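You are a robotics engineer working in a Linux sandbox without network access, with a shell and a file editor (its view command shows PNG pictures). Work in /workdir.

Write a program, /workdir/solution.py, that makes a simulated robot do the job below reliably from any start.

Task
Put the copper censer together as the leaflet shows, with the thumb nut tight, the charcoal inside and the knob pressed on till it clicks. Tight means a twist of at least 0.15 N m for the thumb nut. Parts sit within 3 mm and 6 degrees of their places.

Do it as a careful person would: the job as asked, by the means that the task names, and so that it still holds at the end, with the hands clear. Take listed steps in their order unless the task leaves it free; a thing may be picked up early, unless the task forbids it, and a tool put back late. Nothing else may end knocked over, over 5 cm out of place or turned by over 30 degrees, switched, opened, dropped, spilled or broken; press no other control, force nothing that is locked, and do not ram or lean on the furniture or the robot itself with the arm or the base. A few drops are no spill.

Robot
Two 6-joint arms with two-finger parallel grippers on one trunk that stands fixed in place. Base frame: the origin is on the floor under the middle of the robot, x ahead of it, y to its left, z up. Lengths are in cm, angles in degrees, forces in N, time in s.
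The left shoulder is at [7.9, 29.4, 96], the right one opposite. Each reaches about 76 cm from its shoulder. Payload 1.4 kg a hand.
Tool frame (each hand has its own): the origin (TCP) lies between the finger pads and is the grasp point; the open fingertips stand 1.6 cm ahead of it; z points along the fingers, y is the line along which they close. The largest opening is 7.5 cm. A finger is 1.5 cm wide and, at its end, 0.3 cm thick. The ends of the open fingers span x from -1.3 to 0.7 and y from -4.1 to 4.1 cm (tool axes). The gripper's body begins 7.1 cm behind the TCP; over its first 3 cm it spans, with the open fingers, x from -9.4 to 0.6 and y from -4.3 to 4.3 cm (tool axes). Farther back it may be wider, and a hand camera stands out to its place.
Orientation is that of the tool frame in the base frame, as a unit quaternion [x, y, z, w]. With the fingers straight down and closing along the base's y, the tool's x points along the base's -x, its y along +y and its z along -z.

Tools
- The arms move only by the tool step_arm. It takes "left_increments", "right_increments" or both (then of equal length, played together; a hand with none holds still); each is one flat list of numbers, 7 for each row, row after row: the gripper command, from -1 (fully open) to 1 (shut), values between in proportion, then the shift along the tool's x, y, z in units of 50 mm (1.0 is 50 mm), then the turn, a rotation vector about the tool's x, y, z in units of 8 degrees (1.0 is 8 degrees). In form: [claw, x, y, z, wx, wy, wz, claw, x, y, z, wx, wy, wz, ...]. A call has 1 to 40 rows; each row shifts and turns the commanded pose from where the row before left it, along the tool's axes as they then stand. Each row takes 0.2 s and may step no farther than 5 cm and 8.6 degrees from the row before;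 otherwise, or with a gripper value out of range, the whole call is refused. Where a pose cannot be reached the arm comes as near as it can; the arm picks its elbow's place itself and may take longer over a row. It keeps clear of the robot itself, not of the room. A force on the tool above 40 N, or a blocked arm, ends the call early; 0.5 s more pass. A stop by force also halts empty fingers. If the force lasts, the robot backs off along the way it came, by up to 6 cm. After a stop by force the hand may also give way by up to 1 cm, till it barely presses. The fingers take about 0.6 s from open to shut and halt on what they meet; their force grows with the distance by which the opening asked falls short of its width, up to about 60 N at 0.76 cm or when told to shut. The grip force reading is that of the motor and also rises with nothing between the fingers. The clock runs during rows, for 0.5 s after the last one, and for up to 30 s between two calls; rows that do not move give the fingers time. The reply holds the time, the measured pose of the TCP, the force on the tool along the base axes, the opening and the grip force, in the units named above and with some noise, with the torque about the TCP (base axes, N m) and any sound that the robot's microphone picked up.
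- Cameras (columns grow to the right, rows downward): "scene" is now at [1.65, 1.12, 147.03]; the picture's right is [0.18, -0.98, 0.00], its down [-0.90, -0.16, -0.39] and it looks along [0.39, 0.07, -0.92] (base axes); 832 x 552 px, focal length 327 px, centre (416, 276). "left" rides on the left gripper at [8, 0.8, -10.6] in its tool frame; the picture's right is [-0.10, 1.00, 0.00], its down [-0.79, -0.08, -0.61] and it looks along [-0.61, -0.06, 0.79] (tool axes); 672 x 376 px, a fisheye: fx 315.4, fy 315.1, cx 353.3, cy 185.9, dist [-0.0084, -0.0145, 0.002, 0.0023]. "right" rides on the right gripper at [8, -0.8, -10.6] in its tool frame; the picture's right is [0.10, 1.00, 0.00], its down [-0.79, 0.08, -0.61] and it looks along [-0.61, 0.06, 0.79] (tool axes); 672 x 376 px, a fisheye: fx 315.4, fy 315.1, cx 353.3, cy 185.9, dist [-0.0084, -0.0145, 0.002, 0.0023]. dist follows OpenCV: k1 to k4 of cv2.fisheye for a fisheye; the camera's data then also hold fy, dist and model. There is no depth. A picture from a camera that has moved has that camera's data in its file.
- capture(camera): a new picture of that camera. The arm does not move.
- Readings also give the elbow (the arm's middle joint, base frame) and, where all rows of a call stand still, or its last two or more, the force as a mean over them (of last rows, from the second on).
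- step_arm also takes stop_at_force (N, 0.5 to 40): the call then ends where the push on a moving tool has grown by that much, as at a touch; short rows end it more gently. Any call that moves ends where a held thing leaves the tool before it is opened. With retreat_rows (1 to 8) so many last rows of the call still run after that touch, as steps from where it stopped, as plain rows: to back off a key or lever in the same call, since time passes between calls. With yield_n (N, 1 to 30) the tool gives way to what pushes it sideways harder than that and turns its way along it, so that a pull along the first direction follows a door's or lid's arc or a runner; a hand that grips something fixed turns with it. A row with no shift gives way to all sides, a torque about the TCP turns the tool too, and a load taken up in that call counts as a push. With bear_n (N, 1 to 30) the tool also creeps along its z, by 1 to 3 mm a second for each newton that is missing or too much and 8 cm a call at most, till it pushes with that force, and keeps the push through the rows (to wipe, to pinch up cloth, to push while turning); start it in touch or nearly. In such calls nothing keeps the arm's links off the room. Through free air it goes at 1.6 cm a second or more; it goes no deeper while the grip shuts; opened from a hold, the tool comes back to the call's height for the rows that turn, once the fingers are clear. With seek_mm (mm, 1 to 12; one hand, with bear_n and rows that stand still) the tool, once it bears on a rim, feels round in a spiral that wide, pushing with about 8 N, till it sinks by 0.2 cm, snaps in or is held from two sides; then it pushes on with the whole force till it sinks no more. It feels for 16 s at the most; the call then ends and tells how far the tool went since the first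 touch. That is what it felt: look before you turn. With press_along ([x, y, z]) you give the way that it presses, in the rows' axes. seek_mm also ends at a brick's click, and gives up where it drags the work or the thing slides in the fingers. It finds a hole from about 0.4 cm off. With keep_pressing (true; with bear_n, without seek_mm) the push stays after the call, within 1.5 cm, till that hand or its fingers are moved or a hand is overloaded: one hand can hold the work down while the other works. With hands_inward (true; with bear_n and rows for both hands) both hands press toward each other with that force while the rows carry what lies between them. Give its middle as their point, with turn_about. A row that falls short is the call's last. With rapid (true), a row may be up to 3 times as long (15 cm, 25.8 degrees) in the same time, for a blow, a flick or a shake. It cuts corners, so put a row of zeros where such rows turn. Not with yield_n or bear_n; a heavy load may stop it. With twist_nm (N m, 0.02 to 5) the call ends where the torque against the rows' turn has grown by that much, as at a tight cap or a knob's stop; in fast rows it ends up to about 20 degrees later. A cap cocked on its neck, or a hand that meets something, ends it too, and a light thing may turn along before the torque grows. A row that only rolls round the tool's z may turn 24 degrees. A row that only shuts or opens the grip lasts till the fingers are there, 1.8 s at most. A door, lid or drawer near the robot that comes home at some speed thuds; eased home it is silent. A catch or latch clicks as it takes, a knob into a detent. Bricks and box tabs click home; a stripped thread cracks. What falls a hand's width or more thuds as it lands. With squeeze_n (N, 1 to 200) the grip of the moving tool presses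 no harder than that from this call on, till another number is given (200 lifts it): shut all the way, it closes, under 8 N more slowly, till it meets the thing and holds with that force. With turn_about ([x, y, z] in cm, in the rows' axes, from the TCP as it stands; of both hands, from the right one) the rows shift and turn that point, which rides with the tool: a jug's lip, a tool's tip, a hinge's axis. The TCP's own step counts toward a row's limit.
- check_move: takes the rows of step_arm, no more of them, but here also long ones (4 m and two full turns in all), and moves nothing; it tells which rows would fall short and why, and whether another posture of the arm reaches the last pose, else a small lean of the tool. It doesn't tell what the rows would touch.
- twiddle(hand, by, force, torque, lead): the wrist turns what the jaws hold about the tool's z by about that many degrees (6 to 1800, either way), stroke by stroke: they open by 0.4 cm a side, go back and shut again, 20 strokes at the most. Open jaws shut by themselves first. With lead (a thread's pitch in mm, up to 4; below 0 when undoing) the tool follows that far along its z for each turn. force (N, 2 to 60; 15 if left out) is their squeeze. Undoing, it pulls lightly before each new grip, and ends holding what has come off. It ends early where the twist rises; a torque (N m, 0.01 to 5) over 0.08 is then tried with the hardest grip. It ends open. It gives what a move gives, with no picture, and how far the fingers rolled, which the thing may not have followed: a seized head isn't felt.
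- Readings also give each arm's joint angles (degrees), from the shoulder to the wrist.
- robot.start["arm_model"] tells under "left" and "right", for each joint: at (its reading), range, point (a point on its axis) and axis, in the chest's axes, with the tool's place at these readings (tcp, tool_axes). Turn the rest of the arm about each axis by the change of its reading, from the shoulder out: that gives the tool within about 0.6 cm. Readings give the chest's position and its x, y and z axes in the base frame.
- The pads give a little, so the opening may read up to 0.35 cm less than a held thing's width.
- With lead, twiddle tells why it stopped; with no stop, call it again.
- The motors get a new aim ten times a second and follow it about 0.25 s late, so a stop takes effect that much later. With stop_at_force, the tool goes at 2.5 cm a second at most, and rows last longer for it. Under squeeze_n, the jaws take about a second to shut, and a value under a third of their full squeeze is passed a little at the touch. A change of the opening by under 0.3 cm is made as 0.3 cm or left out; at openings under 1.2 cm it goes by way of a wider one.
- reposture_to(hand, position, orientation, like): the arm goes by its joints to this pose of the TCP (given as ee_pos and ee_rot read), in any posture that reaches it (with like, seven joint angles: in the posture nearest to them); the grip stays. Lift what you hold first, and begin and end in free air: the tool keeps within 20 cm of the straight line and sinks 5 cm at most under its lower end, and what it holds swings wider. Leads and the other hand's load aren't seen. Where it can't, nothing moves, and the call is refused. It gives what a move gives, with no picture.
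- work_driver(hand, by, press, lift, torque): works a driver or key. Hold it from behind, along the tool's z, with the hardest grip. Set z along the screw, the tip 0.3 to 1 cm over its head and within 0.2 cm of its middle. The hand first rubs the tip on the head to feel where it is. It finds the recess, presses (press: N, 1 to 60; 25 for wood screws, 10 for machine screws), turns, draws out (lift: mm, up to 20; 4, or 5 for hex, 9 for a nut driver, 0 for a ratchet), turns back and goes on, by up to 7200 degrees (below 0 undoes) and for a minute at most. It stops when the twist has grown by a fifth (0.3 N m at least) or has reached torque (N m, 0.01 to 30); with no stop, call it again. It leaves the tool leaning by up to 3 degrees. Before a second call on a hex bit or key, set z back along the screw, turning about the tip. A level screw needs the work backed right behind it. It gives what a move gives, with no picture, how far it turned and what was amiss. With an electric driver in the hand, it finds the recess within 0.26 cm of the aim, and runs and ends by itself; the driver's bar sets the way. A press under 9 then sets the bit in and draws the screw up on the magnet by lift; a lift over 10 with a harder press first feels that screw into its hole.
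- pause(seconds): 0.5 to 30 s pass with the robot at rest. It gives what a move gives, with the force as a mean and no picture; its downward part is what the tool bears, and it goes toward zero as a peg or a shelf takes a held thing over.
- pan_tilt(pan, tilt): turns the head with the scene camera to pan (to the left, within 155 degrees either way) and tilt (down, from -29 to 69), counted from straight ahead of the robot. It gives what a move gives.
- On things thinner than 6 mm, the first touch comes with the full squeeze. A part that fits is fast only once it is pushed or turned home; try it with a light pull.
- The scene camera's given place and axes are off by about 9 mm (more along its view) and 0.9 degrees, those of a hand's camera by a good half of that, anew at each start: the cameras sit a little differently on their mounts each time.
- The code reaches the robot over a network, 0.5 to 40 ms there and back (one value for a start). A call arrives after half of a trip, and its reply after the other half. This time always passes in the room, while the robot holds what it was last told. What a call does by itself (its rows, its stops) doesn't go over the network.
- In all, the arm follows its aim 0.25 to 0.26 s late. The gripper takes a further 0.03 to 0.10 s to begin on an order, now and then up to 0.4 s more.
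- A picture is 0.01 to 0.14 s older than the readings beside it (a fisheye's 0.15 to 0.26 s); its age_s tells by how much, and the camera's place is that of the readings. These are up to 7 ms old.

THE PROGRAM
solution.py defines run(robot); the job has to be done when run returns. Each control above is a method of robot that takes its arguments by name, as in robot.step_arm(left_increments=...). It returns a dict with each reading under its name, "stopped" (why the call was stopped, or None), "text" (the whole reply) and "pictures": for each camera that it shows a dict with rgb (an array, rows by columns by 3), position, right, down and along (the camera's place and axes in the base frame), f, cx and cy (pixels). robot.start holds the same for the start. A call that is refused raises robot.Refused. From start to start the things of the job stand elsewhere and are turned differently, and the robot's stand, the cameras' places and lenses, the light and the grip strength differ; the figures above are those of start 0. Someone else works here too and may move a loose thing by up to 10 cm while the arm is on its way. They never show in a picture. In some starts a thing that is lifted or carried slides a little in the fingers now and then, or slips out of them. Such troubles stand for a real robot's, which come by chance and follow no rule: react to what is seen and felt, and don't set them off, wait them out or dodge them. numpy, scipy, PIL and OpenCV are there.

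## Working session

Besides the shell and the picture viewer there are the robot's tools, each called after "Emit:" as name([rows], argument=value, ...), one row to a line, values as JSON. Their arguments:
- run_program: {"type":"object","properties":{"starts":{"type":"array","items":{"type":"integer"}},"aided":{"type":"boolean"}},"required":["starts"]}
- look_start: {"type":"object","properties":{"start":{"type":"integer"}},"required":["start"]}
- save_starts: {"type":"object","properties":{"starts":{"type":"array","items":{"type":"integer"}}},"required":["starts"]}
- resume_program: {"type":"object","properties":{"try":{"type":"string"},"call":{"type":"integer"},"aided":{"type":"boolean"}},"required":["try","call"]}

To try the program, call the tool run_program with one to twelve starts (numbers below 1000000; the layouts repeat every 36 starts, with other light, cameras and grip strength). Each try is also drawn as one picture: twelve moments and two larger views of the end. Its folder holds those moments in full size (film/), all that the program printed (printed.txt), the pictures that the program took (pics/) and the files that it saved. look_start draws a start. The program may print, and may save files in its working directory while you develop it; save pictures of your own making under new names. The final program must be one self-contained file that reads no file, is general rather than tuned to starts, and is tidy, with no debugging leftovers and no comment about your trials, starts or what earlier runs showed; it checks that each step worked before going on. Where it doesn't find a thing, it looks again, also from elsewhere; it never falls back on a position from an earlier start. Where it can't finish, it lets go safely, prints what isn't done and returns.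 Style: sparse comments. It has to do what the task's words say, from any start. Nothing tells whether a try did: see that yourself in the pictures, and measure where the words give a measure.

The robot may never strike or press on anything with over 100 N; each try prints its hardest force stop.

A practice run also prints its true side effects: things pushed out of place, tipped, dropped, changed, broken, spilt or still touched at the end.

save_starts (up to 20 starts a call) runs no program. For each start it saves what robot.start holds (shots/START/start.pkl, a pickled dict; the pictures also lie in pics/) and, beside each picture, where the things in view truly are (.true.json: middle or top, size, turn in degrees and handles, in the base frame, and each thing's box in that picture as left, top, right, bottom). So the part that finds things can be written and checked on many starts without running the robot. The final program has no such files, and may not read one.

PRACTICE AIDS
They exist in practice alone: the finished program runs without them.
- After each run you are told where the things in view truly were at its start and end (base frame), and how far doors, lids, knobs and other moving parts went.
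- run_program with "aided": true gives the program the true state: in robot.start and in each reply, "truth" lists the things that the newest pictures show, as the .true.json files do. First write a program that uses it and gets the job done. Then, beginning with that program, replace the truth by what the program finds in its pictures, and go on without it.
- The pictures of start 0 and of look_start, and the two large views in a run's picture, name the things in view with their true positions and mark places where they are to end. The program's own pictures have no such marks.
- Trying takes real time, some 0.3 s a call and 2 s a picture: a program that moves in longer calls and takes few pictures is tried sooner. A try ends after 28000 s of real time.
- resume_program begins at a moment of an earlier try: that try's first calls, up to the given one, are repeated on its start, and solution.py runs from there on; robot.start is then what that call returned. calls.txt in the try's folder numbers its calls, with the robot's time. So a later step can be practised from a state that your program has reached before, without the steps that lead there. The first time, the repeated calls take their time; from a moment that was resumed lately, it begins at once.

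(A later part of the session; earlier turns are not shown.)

Emit:
resume_program(try="056_start388", call=204, aided=true)

```text
start 388: the program ran to its end; ended at 769 s after 170 calls; force stops 0; side effects: none; picture: runs/060_start388/film.png
truly, at the start (base frame, cm): onyx censer foot middle [45.5, 3.0, 78.7], turned -117.0 degrees; turned stem middle [48.8, 30.7, 76.0], turned -23.0 degrees; brass ash dish middle [47.4, 22.5, 74.6], turned -171.0 degrees; copper bowl middle [58.8, 23.7, 76.5], turned -112.0 degrees; iron fire pan middle [62.2, 1.7, 75.6], turned 126.0 degrees; charcoal disc middle [54.8, -9.6, 74.6], turned 105.0 degrees; pierced lid middle [48.1, -20.8, 77.2], turned -179.0 degrees; thumb nut middle [48.1, 16.2, 74.7], turned -87.0 degrees; wooden knob middle [61.8, 8.7, 75.2], turned -139.0 degrees
truly, at the end (base frame, cm): onyx censer foot middle [46.4, 3.3, 78.7], turned 2.0 degrees; turned stem middle [46.4, 3.3, 78.4], turned 61.0 degrees; copper bowl middle [46.4, 3.3, 83.2], turned -24.0 degrees; iron fire pan middle [62.2, 1.7, 75.6], turned 126.0 degrees; charcoal disc middle [54.8, -9.6, 74.6], turned 105.0 degrees; pierced lid middle [48.1, -20.8, 77.2], turned -179.0 degrees; thumb nut middle [46.4, 3.3, 83.2], turned -30.0 degrees; wooden knob middle [61.8, 8.7, 75.2], turned -139.0 degrees
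ok
```

```bash
cd /workdir; cp final_v4.py solution.py; grep "stroke\|AGAIN\|pad\|RETRY\|TIGHT\|!" runs/060_start388/dbg.txt | cut -c1-170
```

```text
23    pad [0.18 0.08 0.94]
25    stroke 0 203 twist 0.06 lag -0.84 TRUE nut off [ 0.  -0.1] z 0.56 tilt 1 rel 32 base yaw -128
32    pad [-0.17  0.13  1.76]
32    AGAIN 4.02
39    pad [0.03 0.01 0.6 ]
41    stroke 0 204 twist 0.08 lag -1.02 
50    pad [0.02 0.08 1.19]
52    stroke 0 202 twist 0.05 lag -1.2 TRUE nut off [ 0.  -0.1] z 0.36 tilt 0 rel 346 base yaw -135
63    pad [-0.7   0.16  1.57]
63    AGAIN 4.02
73    pad [-0.15  0.11  0.44]
75    stroke 0 205 twist 0.05 lag -1.26 
83    pad [-0.14 -0.08  1.01]
85    stroke 0 203 twist 0.06 lag -0.98 TRUE nut off [0. 0.] z 0.26 tilt 1 rel 297 base yaw -139
88    pad [0.12 0.03 0.9 ]
90    stroke 0 202 twist 0.07 lag -1.01 
95    pad [-0.11 -0.08  0.85]
97    stroke 0 203 twist 0.08 lag -1.36 TRUE nut off [ 0.1 -0.1] z 0.16 tilt 1 rel 261 base yaw -151
107    pad [ 0.03 -0.13  1.08]
109    stroke 0 204 twist 0.04 lag -1.08 TRUE nut off [ 0.1 -0.1] z 0.16 tilt 1 rel 56 base yaw -151
119    pad [-0.07  0.02  1.82]
119    AGAIN 4.06
127    pad [ 0.03 -0.01  1.03]
129    stroke 0 202 twist 0.2 lag -2.02 TRUE nut off [0. 0.] z 0.06 tilt 0 rel 342 base yaw 78
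135    pad [0.03 0.01 1.13]
138    stroke 12 52 twist 0.7 lag -4.43 TRUE nut off [0. 0.] z 0.06 tilt 0 rel 329 base yaw 44
152    pad [ 1.21 -0.02  1.78]
152    AGAIN 4.02
161    pad [-0.15 -0.01  1.15]
164    stroke 12 53 twist 0.57 lag -3.87 TRUE nut off [0. 0.] z 0.06 tilt 0 rel 328 base yaw 2
168 TIGHT TRUE nut off [0. 0.] z 0.06 tilt 0 rel 328 base yaw 2
```

```bash
cd /workdir; python3 final.py; python3 dev/lint.py; cp solution.py final_v5.py; diff final_v4.py final_v5.py; grep -c "dbg\|TRUTH" solution.py
```

```text
2202 lines; longest 120
undefined names set()
self attrs undefined set()
unused set()
caught unused locals {'base', 'z'}
unused consts set()
966c966
<         self.refuted, self.presumed, self.twists = [], [], []
---
>         self.refuted, self.presumed, self.twists, self.turns = [], [], [], 0.0
979a980,982
>     def nut_level(self):
>         return TABLE + max(ROD - 0.22 - PITCH * self.turns, SEATS['nut'])
> 
981c984
<         """Count a part as being on the censer; the nut is at the top of its thread."""
---
>         """Count a part as being on the censer."""
985c988
<             part.at[2] = TABLE + ROD - 0.22
---
>             part.at[2] = self.nut_level()
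2021a2025
>             self.turns = 0.0
2027a2032,2052
>     def grip_nut(self, arm, look):
>         """Grip the nut. Where the fingers stay on top of it, the hand rises, looks, and comes down wider and lower."""
>         nut, grip = self.parts['nut'], GRIPS['nut']
>         for again in (False, True, True):
>             if again:
>                 arm.press(PAD, 0)
>                 arm.grip(TURNING_WIDTH + 0.4, rows=4)
>                 arm.dip(PAD, nut.at[2] + 2.4)
>             if look or again:
>                 self.sight(arm, nut)
>             goal = (self.seat('nut') if again else nut.at) + UP * (grip.height - 0.1)
>             arm.nudge(PAD, goal, 0.15 if again else 0.35, 2)
>             arm.place(PAD, goal, 0.25, 0.25)
>             if arm.spot(PAD)[2] < nut.at[2] + grip.height + 0.3:
>                 arm.grip(0, grip.squeeze, 5)
>                 if abs(arm.width - grip.width) < 0.3:
>                     return
>         if arm.width < 1.0:
>             nut.fitted, nut.lost = False, True
>         raise Trouble('the fingers missed the thumb nut')
> 
2033,2040c2058
<         if look:
<             self.sight(arm, nut)
<         arm.place(PAD, nut.at + UP * (grip.height - 0.1), 0.25, 0.25)
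<         arm.grip(0, grip.squeeze, 5)
<         if arm.width < 1.0:
<             nut.fitted, nut.lost = False, True
<         if abs(arm.width - grip.width) > 0.3:
<             raise Trouble('the fingers missed the thumb nut')
---
>         self.grip_nut(arm, look)
2046c2064,2065
<         nut.at[2] = max(nut.at[2] - PITCH * (arm.roll() - begun) / 360, TABLE + SEATS['nut'])
---
>         self.turns += (arm.roll() - begun) / 360
>         nut.at[2] = self.nut_level()
0
```

Emit:
run_program(starts=[391,392,393,394,395,396,397,398,399,400,401,402])

```text
start 391: the program ran to its end; ended at 1193 s after 671 calls; force stops 0; side effects: none; picture: runs/061_start391/film.png
truly, at the start (base frame, cm): onyx censer foot middle [50.6, 2.7, 78.7], turned -86.0 degrees; turned stem middle [54.1, 31.7, 76.0], turned 73.0 degrees; brass ash dish middle [48.8, 24.4, 74.6], turned 32.0 degrees; copper bowl middle [63.3, 17.4, 76.5], turned 111.0 degrees; iron fire pan middle [46.0, -18.1, 75.6], turned 52.0 degrees; charcoal disc middle [54.9, -18.8, 74.6], turned -138.0 degrees; pierced lid middle [66.6, -9.3, 77.2], turned -88.0 degrees; thumb nut middle [48.5, -6.8, 74.7], turned -98.0 degrees; wooden knob middle [65.5, 5.8, 75.2], turned 5.0 degrees
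truly, at the end (base frame, cm): onyx censer foot middle [51.0, 13.4, 78.7], turned 36.0 degrees; turned stem middle [51.0, 13.4, 78.4], turned 161.0 degrees; copper bowl middle [51.1, 13.4, 83.2], turned -152.0 degrees; iron fire pan middle [51.0, 13.4, 84.1], turned 87.0 degrees; charcoal disc middle [50.9, 13.4, 85.8], turned -98.0 degrees; pierced lid middle [51.1, 13.4, 88.3], turned -58.0 degrees; wooden knob middle [51.1, 13.4, 91.9], turned -17.0 degrees
The censer is put together.

start 392: the program ran to its end; ended at 853 s after 457 calls; force stops 0; side effects: none; picture: runs/061_start392/film.png
truly, at the start (base frame, cm): onyx censer foot middle [49.3, -2.3, 78.7], turned -26.0 degrees; turned stem middle [37.2, 25.1, 76.0], turned -97.0 degrees; brass ash dish middle [40.1, 10.9, 74.6], turned -162.0 degrees; copper bowl middle [57.2, 16.6, 76.5], turned -3.0 degrees; iron fire pan middle [41.2, -20.0, 75.6], turned 174.0 degrees; charcoal disc middle [51.2, -19.5, 74.6], turned -118.0 degrees; pierced lid middle [55.8, -30.7, 77.2], turned -43.0 degrees; thumb nut middle [34.1, -22.6, 74.7], turned -8.0 degrees; wooden knob middle [48.6, 15.1, 75.2], turned -136.0 degrees
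truly, at the end (base frame, cm): onyx censer foot middle [39.3, -1.8, 78.7], turned 112.0 degrees; copper bowl middle [39.4, -1.8, 83.2], turned 97.0 degrees; iron fire pan middle [39.3, -1.8, 84.1], turned -163.0 degrees; charcoal disc middle [39.3, -1.8, 85.8], turned -90.0 degrees; pierced lid middle [39.4, -1.9, 88.3], turned -2.0 degrees; wooden knob middle [39.4, -1.9, 91.9], turned -159.0 degrees
The censer is put together.

start 393: the program ran to its end; ended at 1165 s after 648 calls; force stops 0; side effects: none; picture: runs/061_start393/film.png
truly, at the start (base frame, cm): onyx censer foot middle [47.2, 9.1, 78.7], turned -63.0 degrees; turned stem middle [59.1, 2.0, 76.0], turned 124.0 degrees; brass ash dish middle [41.9, 29.2, 74.6], turned -97.0 degrees; copper bowl middle [60.2, 28.8, 76.5], turned -114.0 degrees; iron fire pan middle [57.7, -25.0, 75.6], turned 125.0 degrees; charcoal disc middle [60.0, -6.2, 74.6], turned -135.0 degrees; pierced lid middle [49.0, -7.7, 77.2], turned 160.0 degrees; thumb nut middle [58.7, 10.8, 74.7], turned 112.0 degrees; wooden knob middle [45.7, 22.7, 75.2], turned -170.0 degrees
truly, at the end (base frame, cm): onyx censer foot middle [43.3, 5.0, 78.7], turned 55.0 degrees; turned stem middle [43.3, 5.0, 78.4], turned -105.0 degrees; copper bowl middle [43.3, 5.0, 83.2], turned -27.0 degrees; iron fire pan middle [43.3, 4.9, 84.1], turned 161.0 degrees; charcoal disc middle [43.3, 5.0, 85.8], turned -170.0 degrees; pierced lid middle [43.2, 4.9, 88.3], turned 176.0 degrees; wooden knob middle [43.2, 4.9, 91.9], turned 166.0 degrees
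The censer is put together.

start 394: the program ran to its end; ended at 1034 s after 553 calls; force stops 0; side effects: none; picture: runs/061_start394/film.png
truly, at the start (base frame, cm): onyx censer foot middle [44.4, -10.3, 78.7], turned 5.0 degrees; turned stem middle [62.4, 18.6, 76.0], turned 83.0 degrees; brass ash dish middle [53.3, 21.5, 74.6], turned -6.0 degrees; copper bowl middle [58.5, 3.0, 76.5], turned 26.0 degrees; iron fire pan middle [59.1, -30.5, 75.6], turned 92.0 degrees; charcoal disc middle [44.0, -34.4, 74.6], turned -137.0 degrees; pierced lid middle [48.4, -23.2, 77.2], turned 4.0 degrees; thumb nut middle [42.4, 8.1, 74.7], turned 47.0 degrees; wooden knob middle [45.2, 1.4, 75.2], turned -180.0 degrees
truly, at the end (base frame, cm): onyx censer foot middle [47.1, -5.0, 78.7], turned 170.0 degrees; turned stem middle [47.1, -4.9, 78.4], turned -146.0 degrees; brass ash dish middle [47.1, -5.0, 81.0], turned 123.0 degrees; copper bowl middle [47.0, -5.0, 83.2], turned -178.0 degrees; iron fire pan middle [47.0, -5.0, 84.1], turned 123.0 degrees; charcoal disc middle [47.1, -5.1, 85.8], turned -98.0 degrees; pierced lid middle [46.9, -5.0, 88.3], turned 26.0 degrees; wooden knob middle [46.9, -5.0, 91.9], turned -136.0 degrees
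The censer is put together.

start 395: the program ran to its end; ended at 1178 s after 624 calls; force stops 0; side effects: none; picture: runs/061_start395/film.png
truly, at the start (base frame, cm): onyx censer foot middle [48.9, 6.9, 78.7], turned -2.0 degrees; turned stem middle [30.4, 32.6, 76.0], turned -103.0 degrees; brass ash dish middle [34.0, 19.8, 74.6], turned 95.0 degrees; copper bowl middle [40.0, 31.3, 76.5], turned 12.0 degrees; iron fire pan middle [51.0, -21.0, 75.6], turned -107.0 degrees; charcoal disc middle [42.5, -24.6, 74.6], turned 108.0 degrees; pierced lid middle [45.2, -10.5, 77.2], turned 98.0 degrees; thumb nut middle [31.7, -12.3, 74.7], turned -36.0 degrees; wooden knob middle [42.4, 19.0, 75.2], turned 63.0 degrees; leaflet middle [66.6, 3.3, 87.3], turned -90.0 degrees
truly, at the end (base frame, cm): onyx censer foot middle [39.5, 2.3, 78.7], turned 113.0 degrees; copper bowl middle [39.5, 2.2, 83.2], turned 96.0 degrees; iron fire pan middle [39.4, 2.2, 84.1], turned -75.0 degrees; charcoal disc middle [39.4, 2.2, 85.8], turned 142.0 degrees; pierced lid middle [39.5, 2.2, 88.3], turned 116.0 degrees; wooden knob middle [39.5, 2.2, 91.9], turned 38.0 degrees
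Looking again: the thumb nut slipped out of the fingers.
Looking again: the right arm has no clear way to [ 29. -12.  78.].
Looking again: the thumb nut slipped out of the fingers.
Looking again: the thumb nut slipped out of the fingers.
The censer is put together.

start 396: the program ran to its end; ended at 959 s after 525 calls; force stops 0; side effects: none; picture: runs/061_start396/film.png
truly, at the start (base frame, cm): onyx censer foot middle [55.6, 14.9, 78.7], turned 86.0 degrees; turned stem middle [44.8, 19.5, 76.0], turned -1.0 degrees; brass ash dish middle [36.1, 17.7, 74.6], turned 154.0 degrees; copper bowl middle [45.1, 30.5, 76.5], turned 70.0 degrees; iron fire pan middle [39.6, -17.7, 75.6], turned 86.0 degrees; charcoal disc middle [35.7, -3.3, 74.6], turned 47.0 degrees; pierced lid middle [52.1, -9.7, 77.2], turned -58.0 degrees; thumb nut middle [40.6, -11.6, 74.7], turned -116.0 degrees; wooden knob middle [39.8, 5.0, 75.2], turned 122.0 degrees
truly, at the end (base frame, cm): onyx censer foot middle [45.9, 8.9, 78.7], turned -163.0 degrees; turned stem middle [45.9, 9.0, 78.4], turned 107.0 degrees; copper bowl middle [45.9, 8.9, 83.2], turned 163.0 degrees; iron fire pan middle [45.9, 8.9, 84.1], turned 114.0 degrees; charcoal disc middle [45.9, 9.0, 85.8], turned 68.0 degrees; pierced lid middle [45.9, 9.0, 88.3], turned -31.0 degrees; wooden knob middle [45.9, 9.0, 91.9], turned 132.0 degrees
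The censer is put together.

start 397: the program ran to its end; ended at 927 s after 513 calls; force stops 0; side effects: none; picture: runs/061_start397/film.png
truly, at the start (base frame, cm): onyx censer foot middle [47.8, 1.7, 78.7], turned -133.0 degrees; turned stem middle [35.6, 10.2, 76.0], turned -147.0 degrees; brass ash dish middle [39.8, 26.3, 74.6], turned -175.0 degrees; copper bowl middle [49.9, 18.0, 76.5], turned 3.0 degrees; iron fire pan middle [39.6, -17.8, 75.6], turned 17.0 degrees; charcoal disc middle [58.7, -10.5, 74.6], turned 128.0 degrees; pierced lid middle [61.9, -27.8, 77.2], turned 167.0 degrees; thumb nut middle [48.6, -10.8, 74.7], turned 46.0 degrees; wooden knob middle [36.4, 20.2, 75.2], turned 100.0 degrees
truly, at the end (base frame, cm): onyx censer foot middle [38.8, 2.9, 78.7], turned 4.0 degrees; copper bowl middle [38.9, 2.9, 83.2], turned 116.0 degrees; iron fire pan middle [38.9, 3.0, 84.1], turned 42.0 degrees; charcoal disc middle [38.8, 2.9, 85.8], turned 153.0 degrees; pierced lid middle [38.9, 3.0, 88.3], turned -150.0 degrees; wooden knob middle [38.9, 3.0, 91.9], turned 78.0 degrees
Looking again: the ash dish slipped out of the fingers.
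The censer is put together.

start 398: the program ran to its end; ended at 981 s after 523 calls; force stops 0; side effects: none; picture: runs/061_start398/film.png
truly, at the start (base frame, cm): onyx censer foot middle [48.2, -11.9, 78.7], turned 51.0 degrees; turned stem middle [53.5, 9.9, 76.0], turned 176.0 degrees; brass ash dish middle [36.4, 22.3, 74.6], turned -167.0 degrees; copper bowl middle [49.0, 21.4, 76.5], turned -156.0 degrees; iron fire pan middle [36.0, -33.2, 75.6], turned -20.0 degrees; charcoal disc middle [36.3, -16.2, 74.6], turned -68.0 degrees; pierced lid middle [51.8, -31.0, 77.2], turned -161.0 degrees; thumb nut middle [34.3, 12.8, 74.7], turned -27.0 degrees; wooden knob middle [45.7, 2.3, 75.2], turned -45.0 degrees
truly, at the end (base frame, cm): onyx censer foot middle [47.5, -10.4, 78.7], turned -151.0 degrees; turned stem middle [47.5, -10.4, 78.4], turned -69.0 degrees; brass ash dish middle [47.4, -10.4, 81.0], turned -62.0 degrees; copper bowl middle [47.5, -10.4, 83.2], turned -55.0 degrees; iron fire pan middle [47.6, -10.3, 84.1], turned 10.0 degrees; charcoal disc middle [47.5, -10.5, 85.8], turned -65.0 degrees; pierced lid middle [47.5, -10.4, 88.3], turned -135.0 degrees; thumb nut middle [47.5, -10.4, 83.2], turned 33.0 degrees; wooden knob middle [47.5, -10.4, 91.9], turned -58.0 degrees
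The censer is put together.

start 399: the program ran to its end; ended at 1023 s after 564 calls; force stops 0; side effects: none; picture: runs/061_start399/film.png
truly, at the start (base frame, cm): onyx censer foot middle [36.1, -10.6, 78.7], turned -33.0 degrees; turned stem middle [32.2, 4.8, 76.0], turned 16.0 degrees; brass ash dish middle [34.1, 18.5, 74.6], turned 113.0 degrees; copper bowl middle [51.1, -4.7, 76.5], turned 179.0 degrees; iron fire pan middle [30.3, -26.3, 75.6], turned -91.0 degrees; charcoal disc middle [56.6, -30.5, 74.6], turned 24.0 degrees; pierced lid middle [31.5, -36.9, 77.2], turned 177.0 degrees; thumb nut middle [41.9, 12.6, 74.7], turned 119.0 degrees; wooden knob middle [53.5, 6.0, 75.2], turned 177.0 degrees; leaflet middle [67.7, -0.2, 87.3], turned -91.0 degrees
truly, at the end (base frame, cm): onyx censer foot middle [41.1, -12.7, 78.7], turned 101.0 degrees; turned stem middle [41.1, -12.7, 78.4], turned 118.0 degrees; brass ash dish middle [41.1, -12.7, 81.0], turned -158.0 degrees; copper bowl middle [41.1, -12.7, 83.2], turned -65.0 degrees; pierced lid middle [41.0, -12.7, 88.3], turned -141.0 degrees; wooden knob middle [41.0, -12.7, 91.9], turned 150.0 degrees
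Looking again: the foot is not where it was.
The censer is put together.

start 400: the program ran to its end; ended at 995 s after 520 calls; force stops 0; side effects: none; picture: runs/061_start400/film.png
truly, at the start (base frame, cm): onyx censer foot middle [54.3, 2.7, 78.7], turned 172.0 degrees; turned stem middle [38.9, 24.7, 76.0], turned 72.0 degrees; brass ash dish middle [42.4, 13.0, 74.6], turned -45.0 degrees; copper bowl middle [52.1, 31.0, 76.5], turned -42.0 degrees; iron fire pan middle [36.9, -12.9, 75.6], turned -149.0 degrees; charcoal disc middle [37.8, 2.9, 74.6], turned -87.0 degrees; pierced lid middle [48.9, -14.8, 77.2], turned 85.0 degrees; thumb nut middle [58.0, -29.7, 74.7], turned 32.0 degrees; wooden knob middle [51.3, 13.8, 75.2], turned -55.0 degrees; leaflet middle [72.7, 0.0, 87.3], turned -88.0 degrees
truly, at the end (base frame, cm): onyx censer foot middle [40.4, 3.8, 78.7], turned -81.0 degrees; copper bowl middle [40.4, 3.7, 83.2], turned 39.0 degrees; iron fire pan middle [40.4, 3.8, 84.1], turned -134.0 degrees; charcoal disc middle [40.3, 3.8, 85.8], turned -89.0 degrees; pierced lid middle [40.4, 3.9, 88.3], turned 110.0 degrees; wooden knob middle [40.4, 3.9, 91.9], turned -73.0 degrees
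Looking again: the bowl is not where it was.
The censer is put together.

start 401: the program ran to its end; ended at 964 s after 513 calls; force stops 0; side effects: none; picture: runs/061_start401/film.png
truly, at the start (base frame, cm): onyx censer foot middle [52.0, -3.7, 78.7], turned -25.0 degrees; turned stem middle [53.7, 12.3, 76.0], turned 73.0 degrees; brass ash dish middle [37.8, 16.8, 74.6], turned 8.0 degrees; copper bowl middle [57.0, 22.9, 76.5], turned -151.0 degrees; iron fire pan middle [56.6, -31.0, 75.6], turned 55.0 degrees; charcoal disc middle [40.7, -32.7, 74.6], turned -111.0 degrees; pierced lid middle [46.1, -21.3, 77.2], turned -88.0 degrees; thumb nut middle [35.4, -3.4, 74.7], turned -102.0 degrees; wooden knob middle [36.0, 8.6, 75.2], turned -144.0 degrees
truly, at the end (base frame, cm): onyx censer foot middle [40.6, -2.9, 78.7], turned 135.0 degrees; turned stem middle [40.6, -2.8, 78.4], turned -157.0 degrees; brass ash dish middle [40.7, -2.9, 81.0], turned 140.0 degrees; copper bowl middle [40.6, -2.8, 83.2], turned -33.0 degrees; charcoal disc middle [40.6, -2.9, 85.8], turned -66.0 degrees; pierced lid middle [40.6, -2.8, 88.3], turned -62.0 degrees; thumb nut middle [40.6, -2.9, 83.2], turned -18.0 degrees; wooden knob middle [40.6, -2.8, 91.9], turned -159.0 degrees
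The censer is put together.

start 402: the program ran to its end; ended at 983 s after 552 calls; force stops 0; side effects: none; picture: runs/061_start402/film.png
truly, at the start (base frame, cm): onyx censer foot middle [50.1, -5.1, 78.7], turned -104.0 degrees; turned stem middle [48.4, 13.4, 76.0], turned -133.0 degrees; brass ash dish middle [42.6, 23.4, 74.6], turned 171.0 degrees; copper bowl middle [63.2, 22.2, 76.5], turned -176.0 degrees; iron fire pan middle [39.7, -22.4, 75.6], turned 150.0 degrees; charcoal disc middle [49.1, -35.8, 74.6], turned 26.0 degrees; pierced lid middle [53.8, -21.3, 77.2], turned -90.0 degrees; thumb nut middle [44.8, 7.3, 74.7], turned -31.0 degrees; wooden knob middle [39.6, 2.3, 75.2], turned 10.0 degrees; leaflet middle [73.0, -6.7, 87.3], turned -90.0 degrees
truly, at the end (base frame, cm): onyx censer foot middle [41.9, -9.1, 78.7], turned 24.0 degrees; turned stem middle [41.9, -9.1, 78.4], turned -31.0 degrees; brass ash dish middle [42.0, -9.1, 81.0], turned -100.0 degrees; copper bowl middle [41.9, -9.1, 83.2], turned -90.0 degrees; charcoal disc middle [42.0, -9.1, 85.8], turned 63.0 degrees; pierced lid middle [41.8, -9.1, 88.3], turned -70.0 degrees; thumb nut middle [41.9, -9.1, 83.2], turned 39.0 degrees; wooden knob middle [41.8, -9.1, 91.9], turned -4.0 degrees
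The censer is put together.
```

```bash
cd /workdir; python3 dev/t67.py "[('061_start399',-28,-12)]" 061_start{391,392,393,394,395,396,397,399,400}; cmp solution.py final_v5.py && echo same; grep -n "#" solution.py | cut -c1-150; grep -n "open(\|import \|print(\|truth\|sleep" solution.py
```

```text
same
18:# The joints that move, the play that friction leaves in each, and how far each gives under a load.
58:# A fit that breaks down on a poor picture is treated like any other trouble.
561:# A circle on a black part: a gain (below 0 where its inside is the darker) and the least contrast that shows it.
588:# The height of each part's underside in the finished censer, in the leaflet's order.
599:# The tilts at which a fallen part can come to rest.
1132:# Balls (x, y, z, radius; tool axes) that enclose a finger and the rest of the hand.
1616:# The range of the hand's lean near the table; the tilts at which a part can be put down, with cost and tolerance.
9:from collections import namedtuple
11:import numpy as np
12:import cv2
13:from scipy.spatial.transform import Rotation
2157:                print(f'Looking again: {trouble}.')
2177:                print(f'While standing back: {trouble}.')
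2200:        print(f'Stopped: {trouble}.')
2202:    print('Not done: ' + '; '.join(step[0] for step in left) + '.' if left else 'The censer is put together.')
```

View /workdir/pics/m1.png

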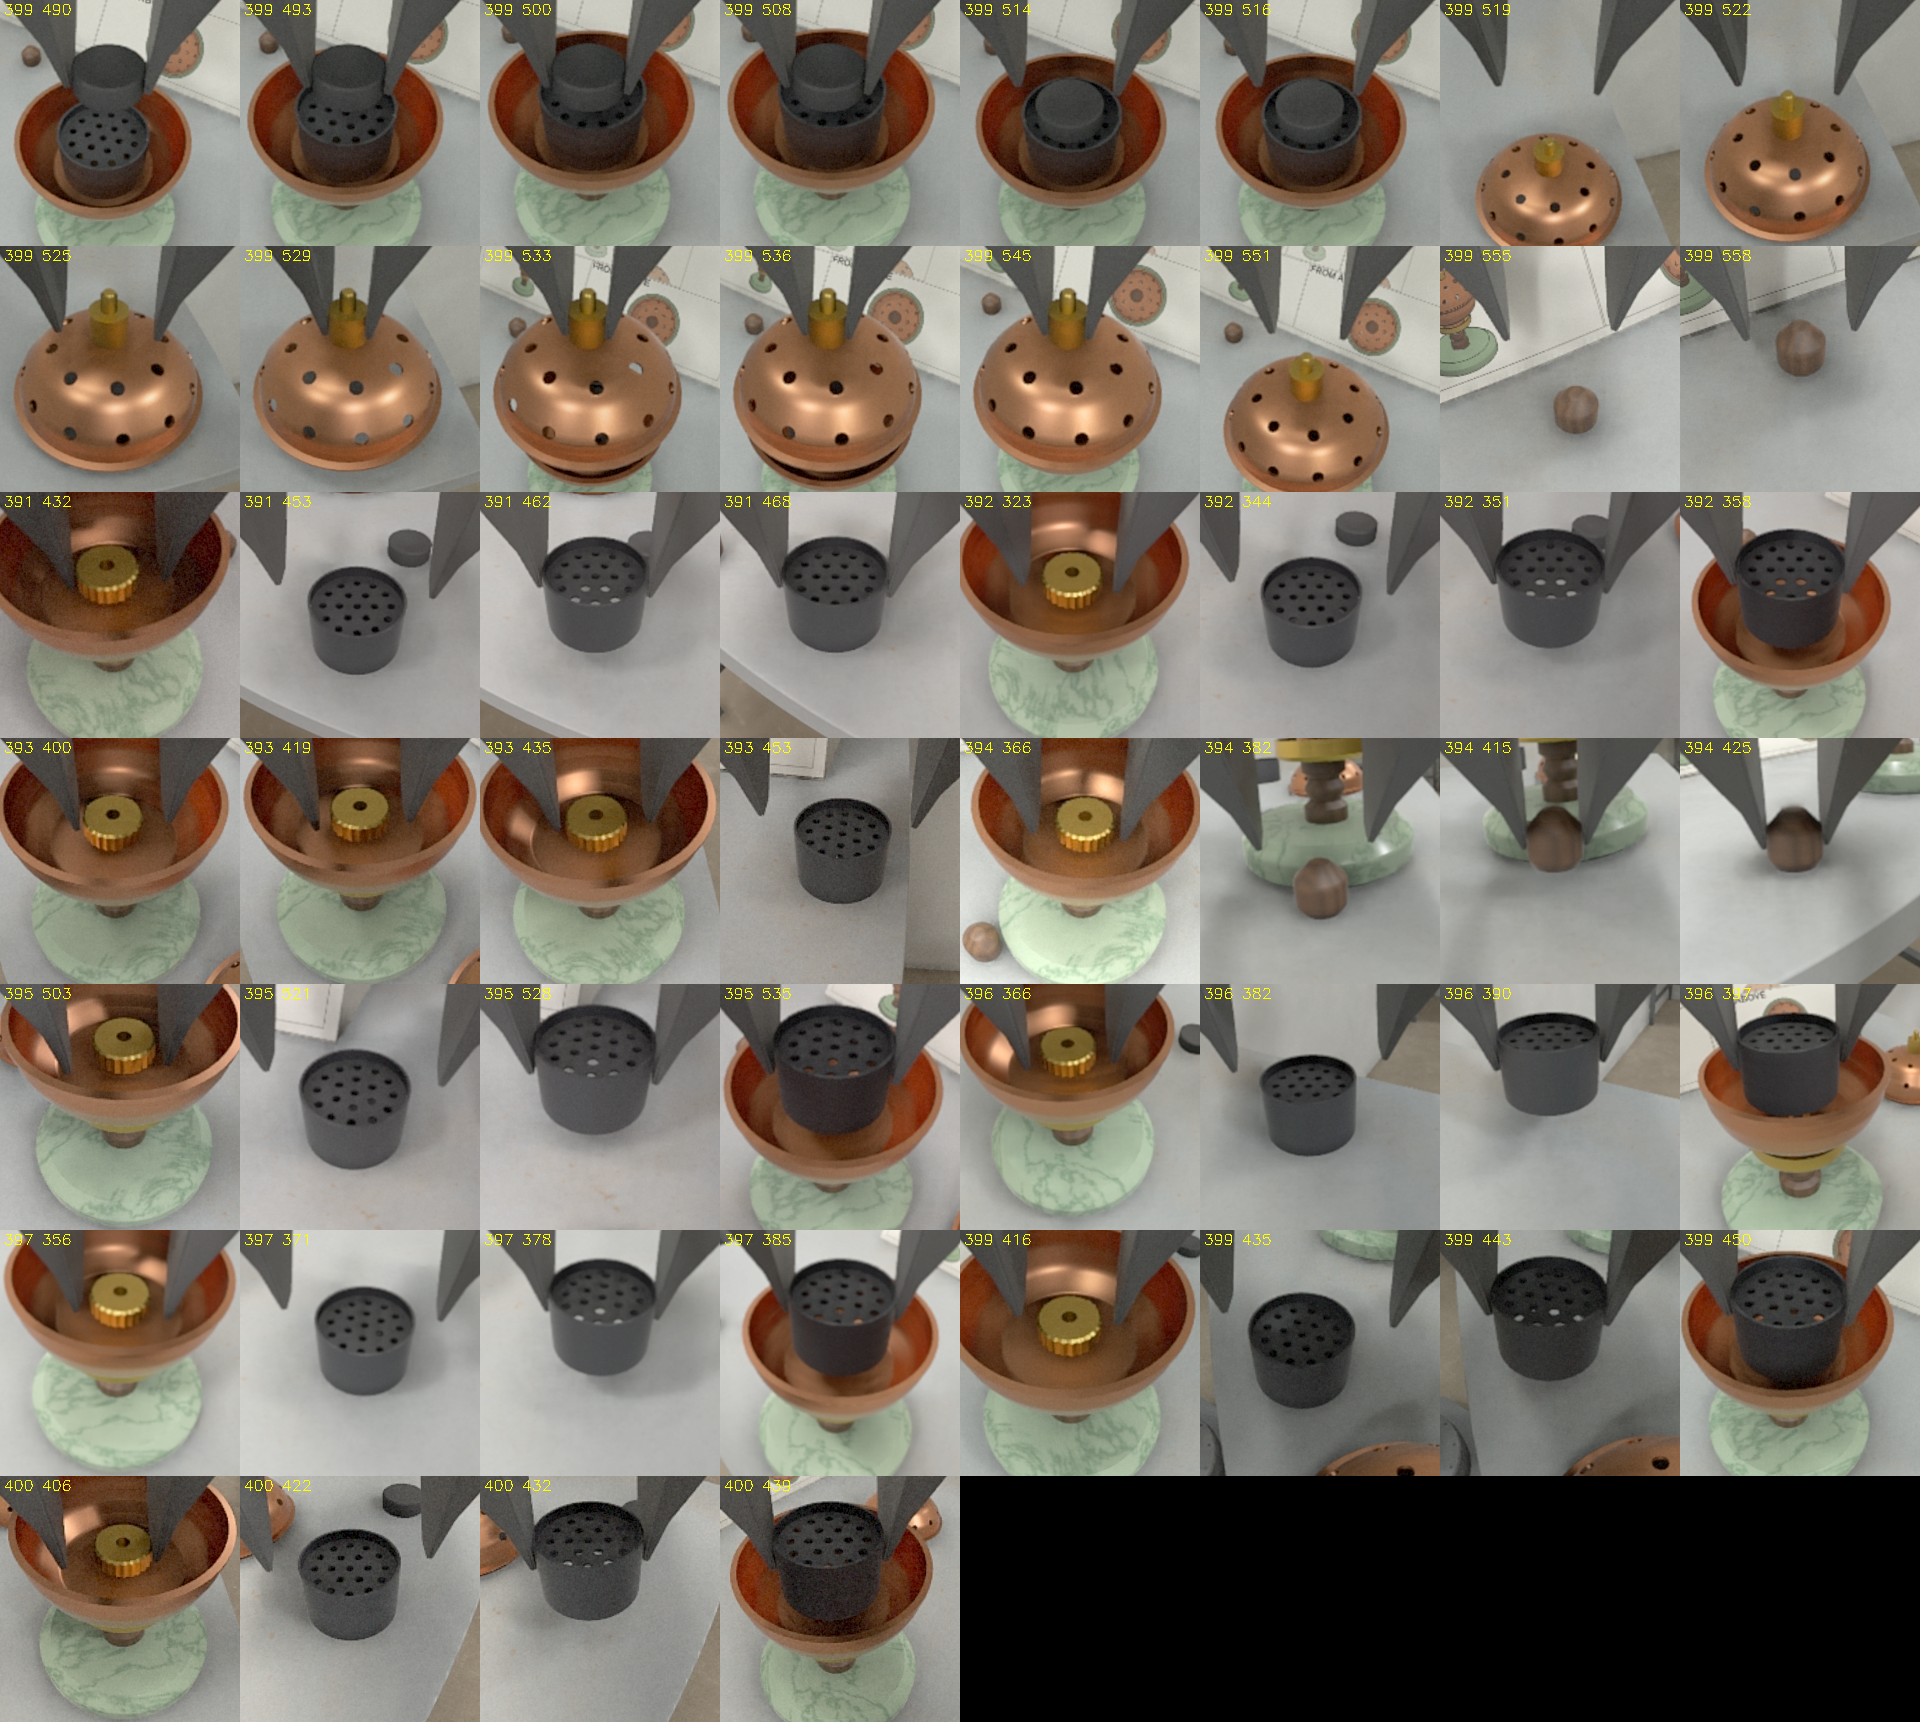

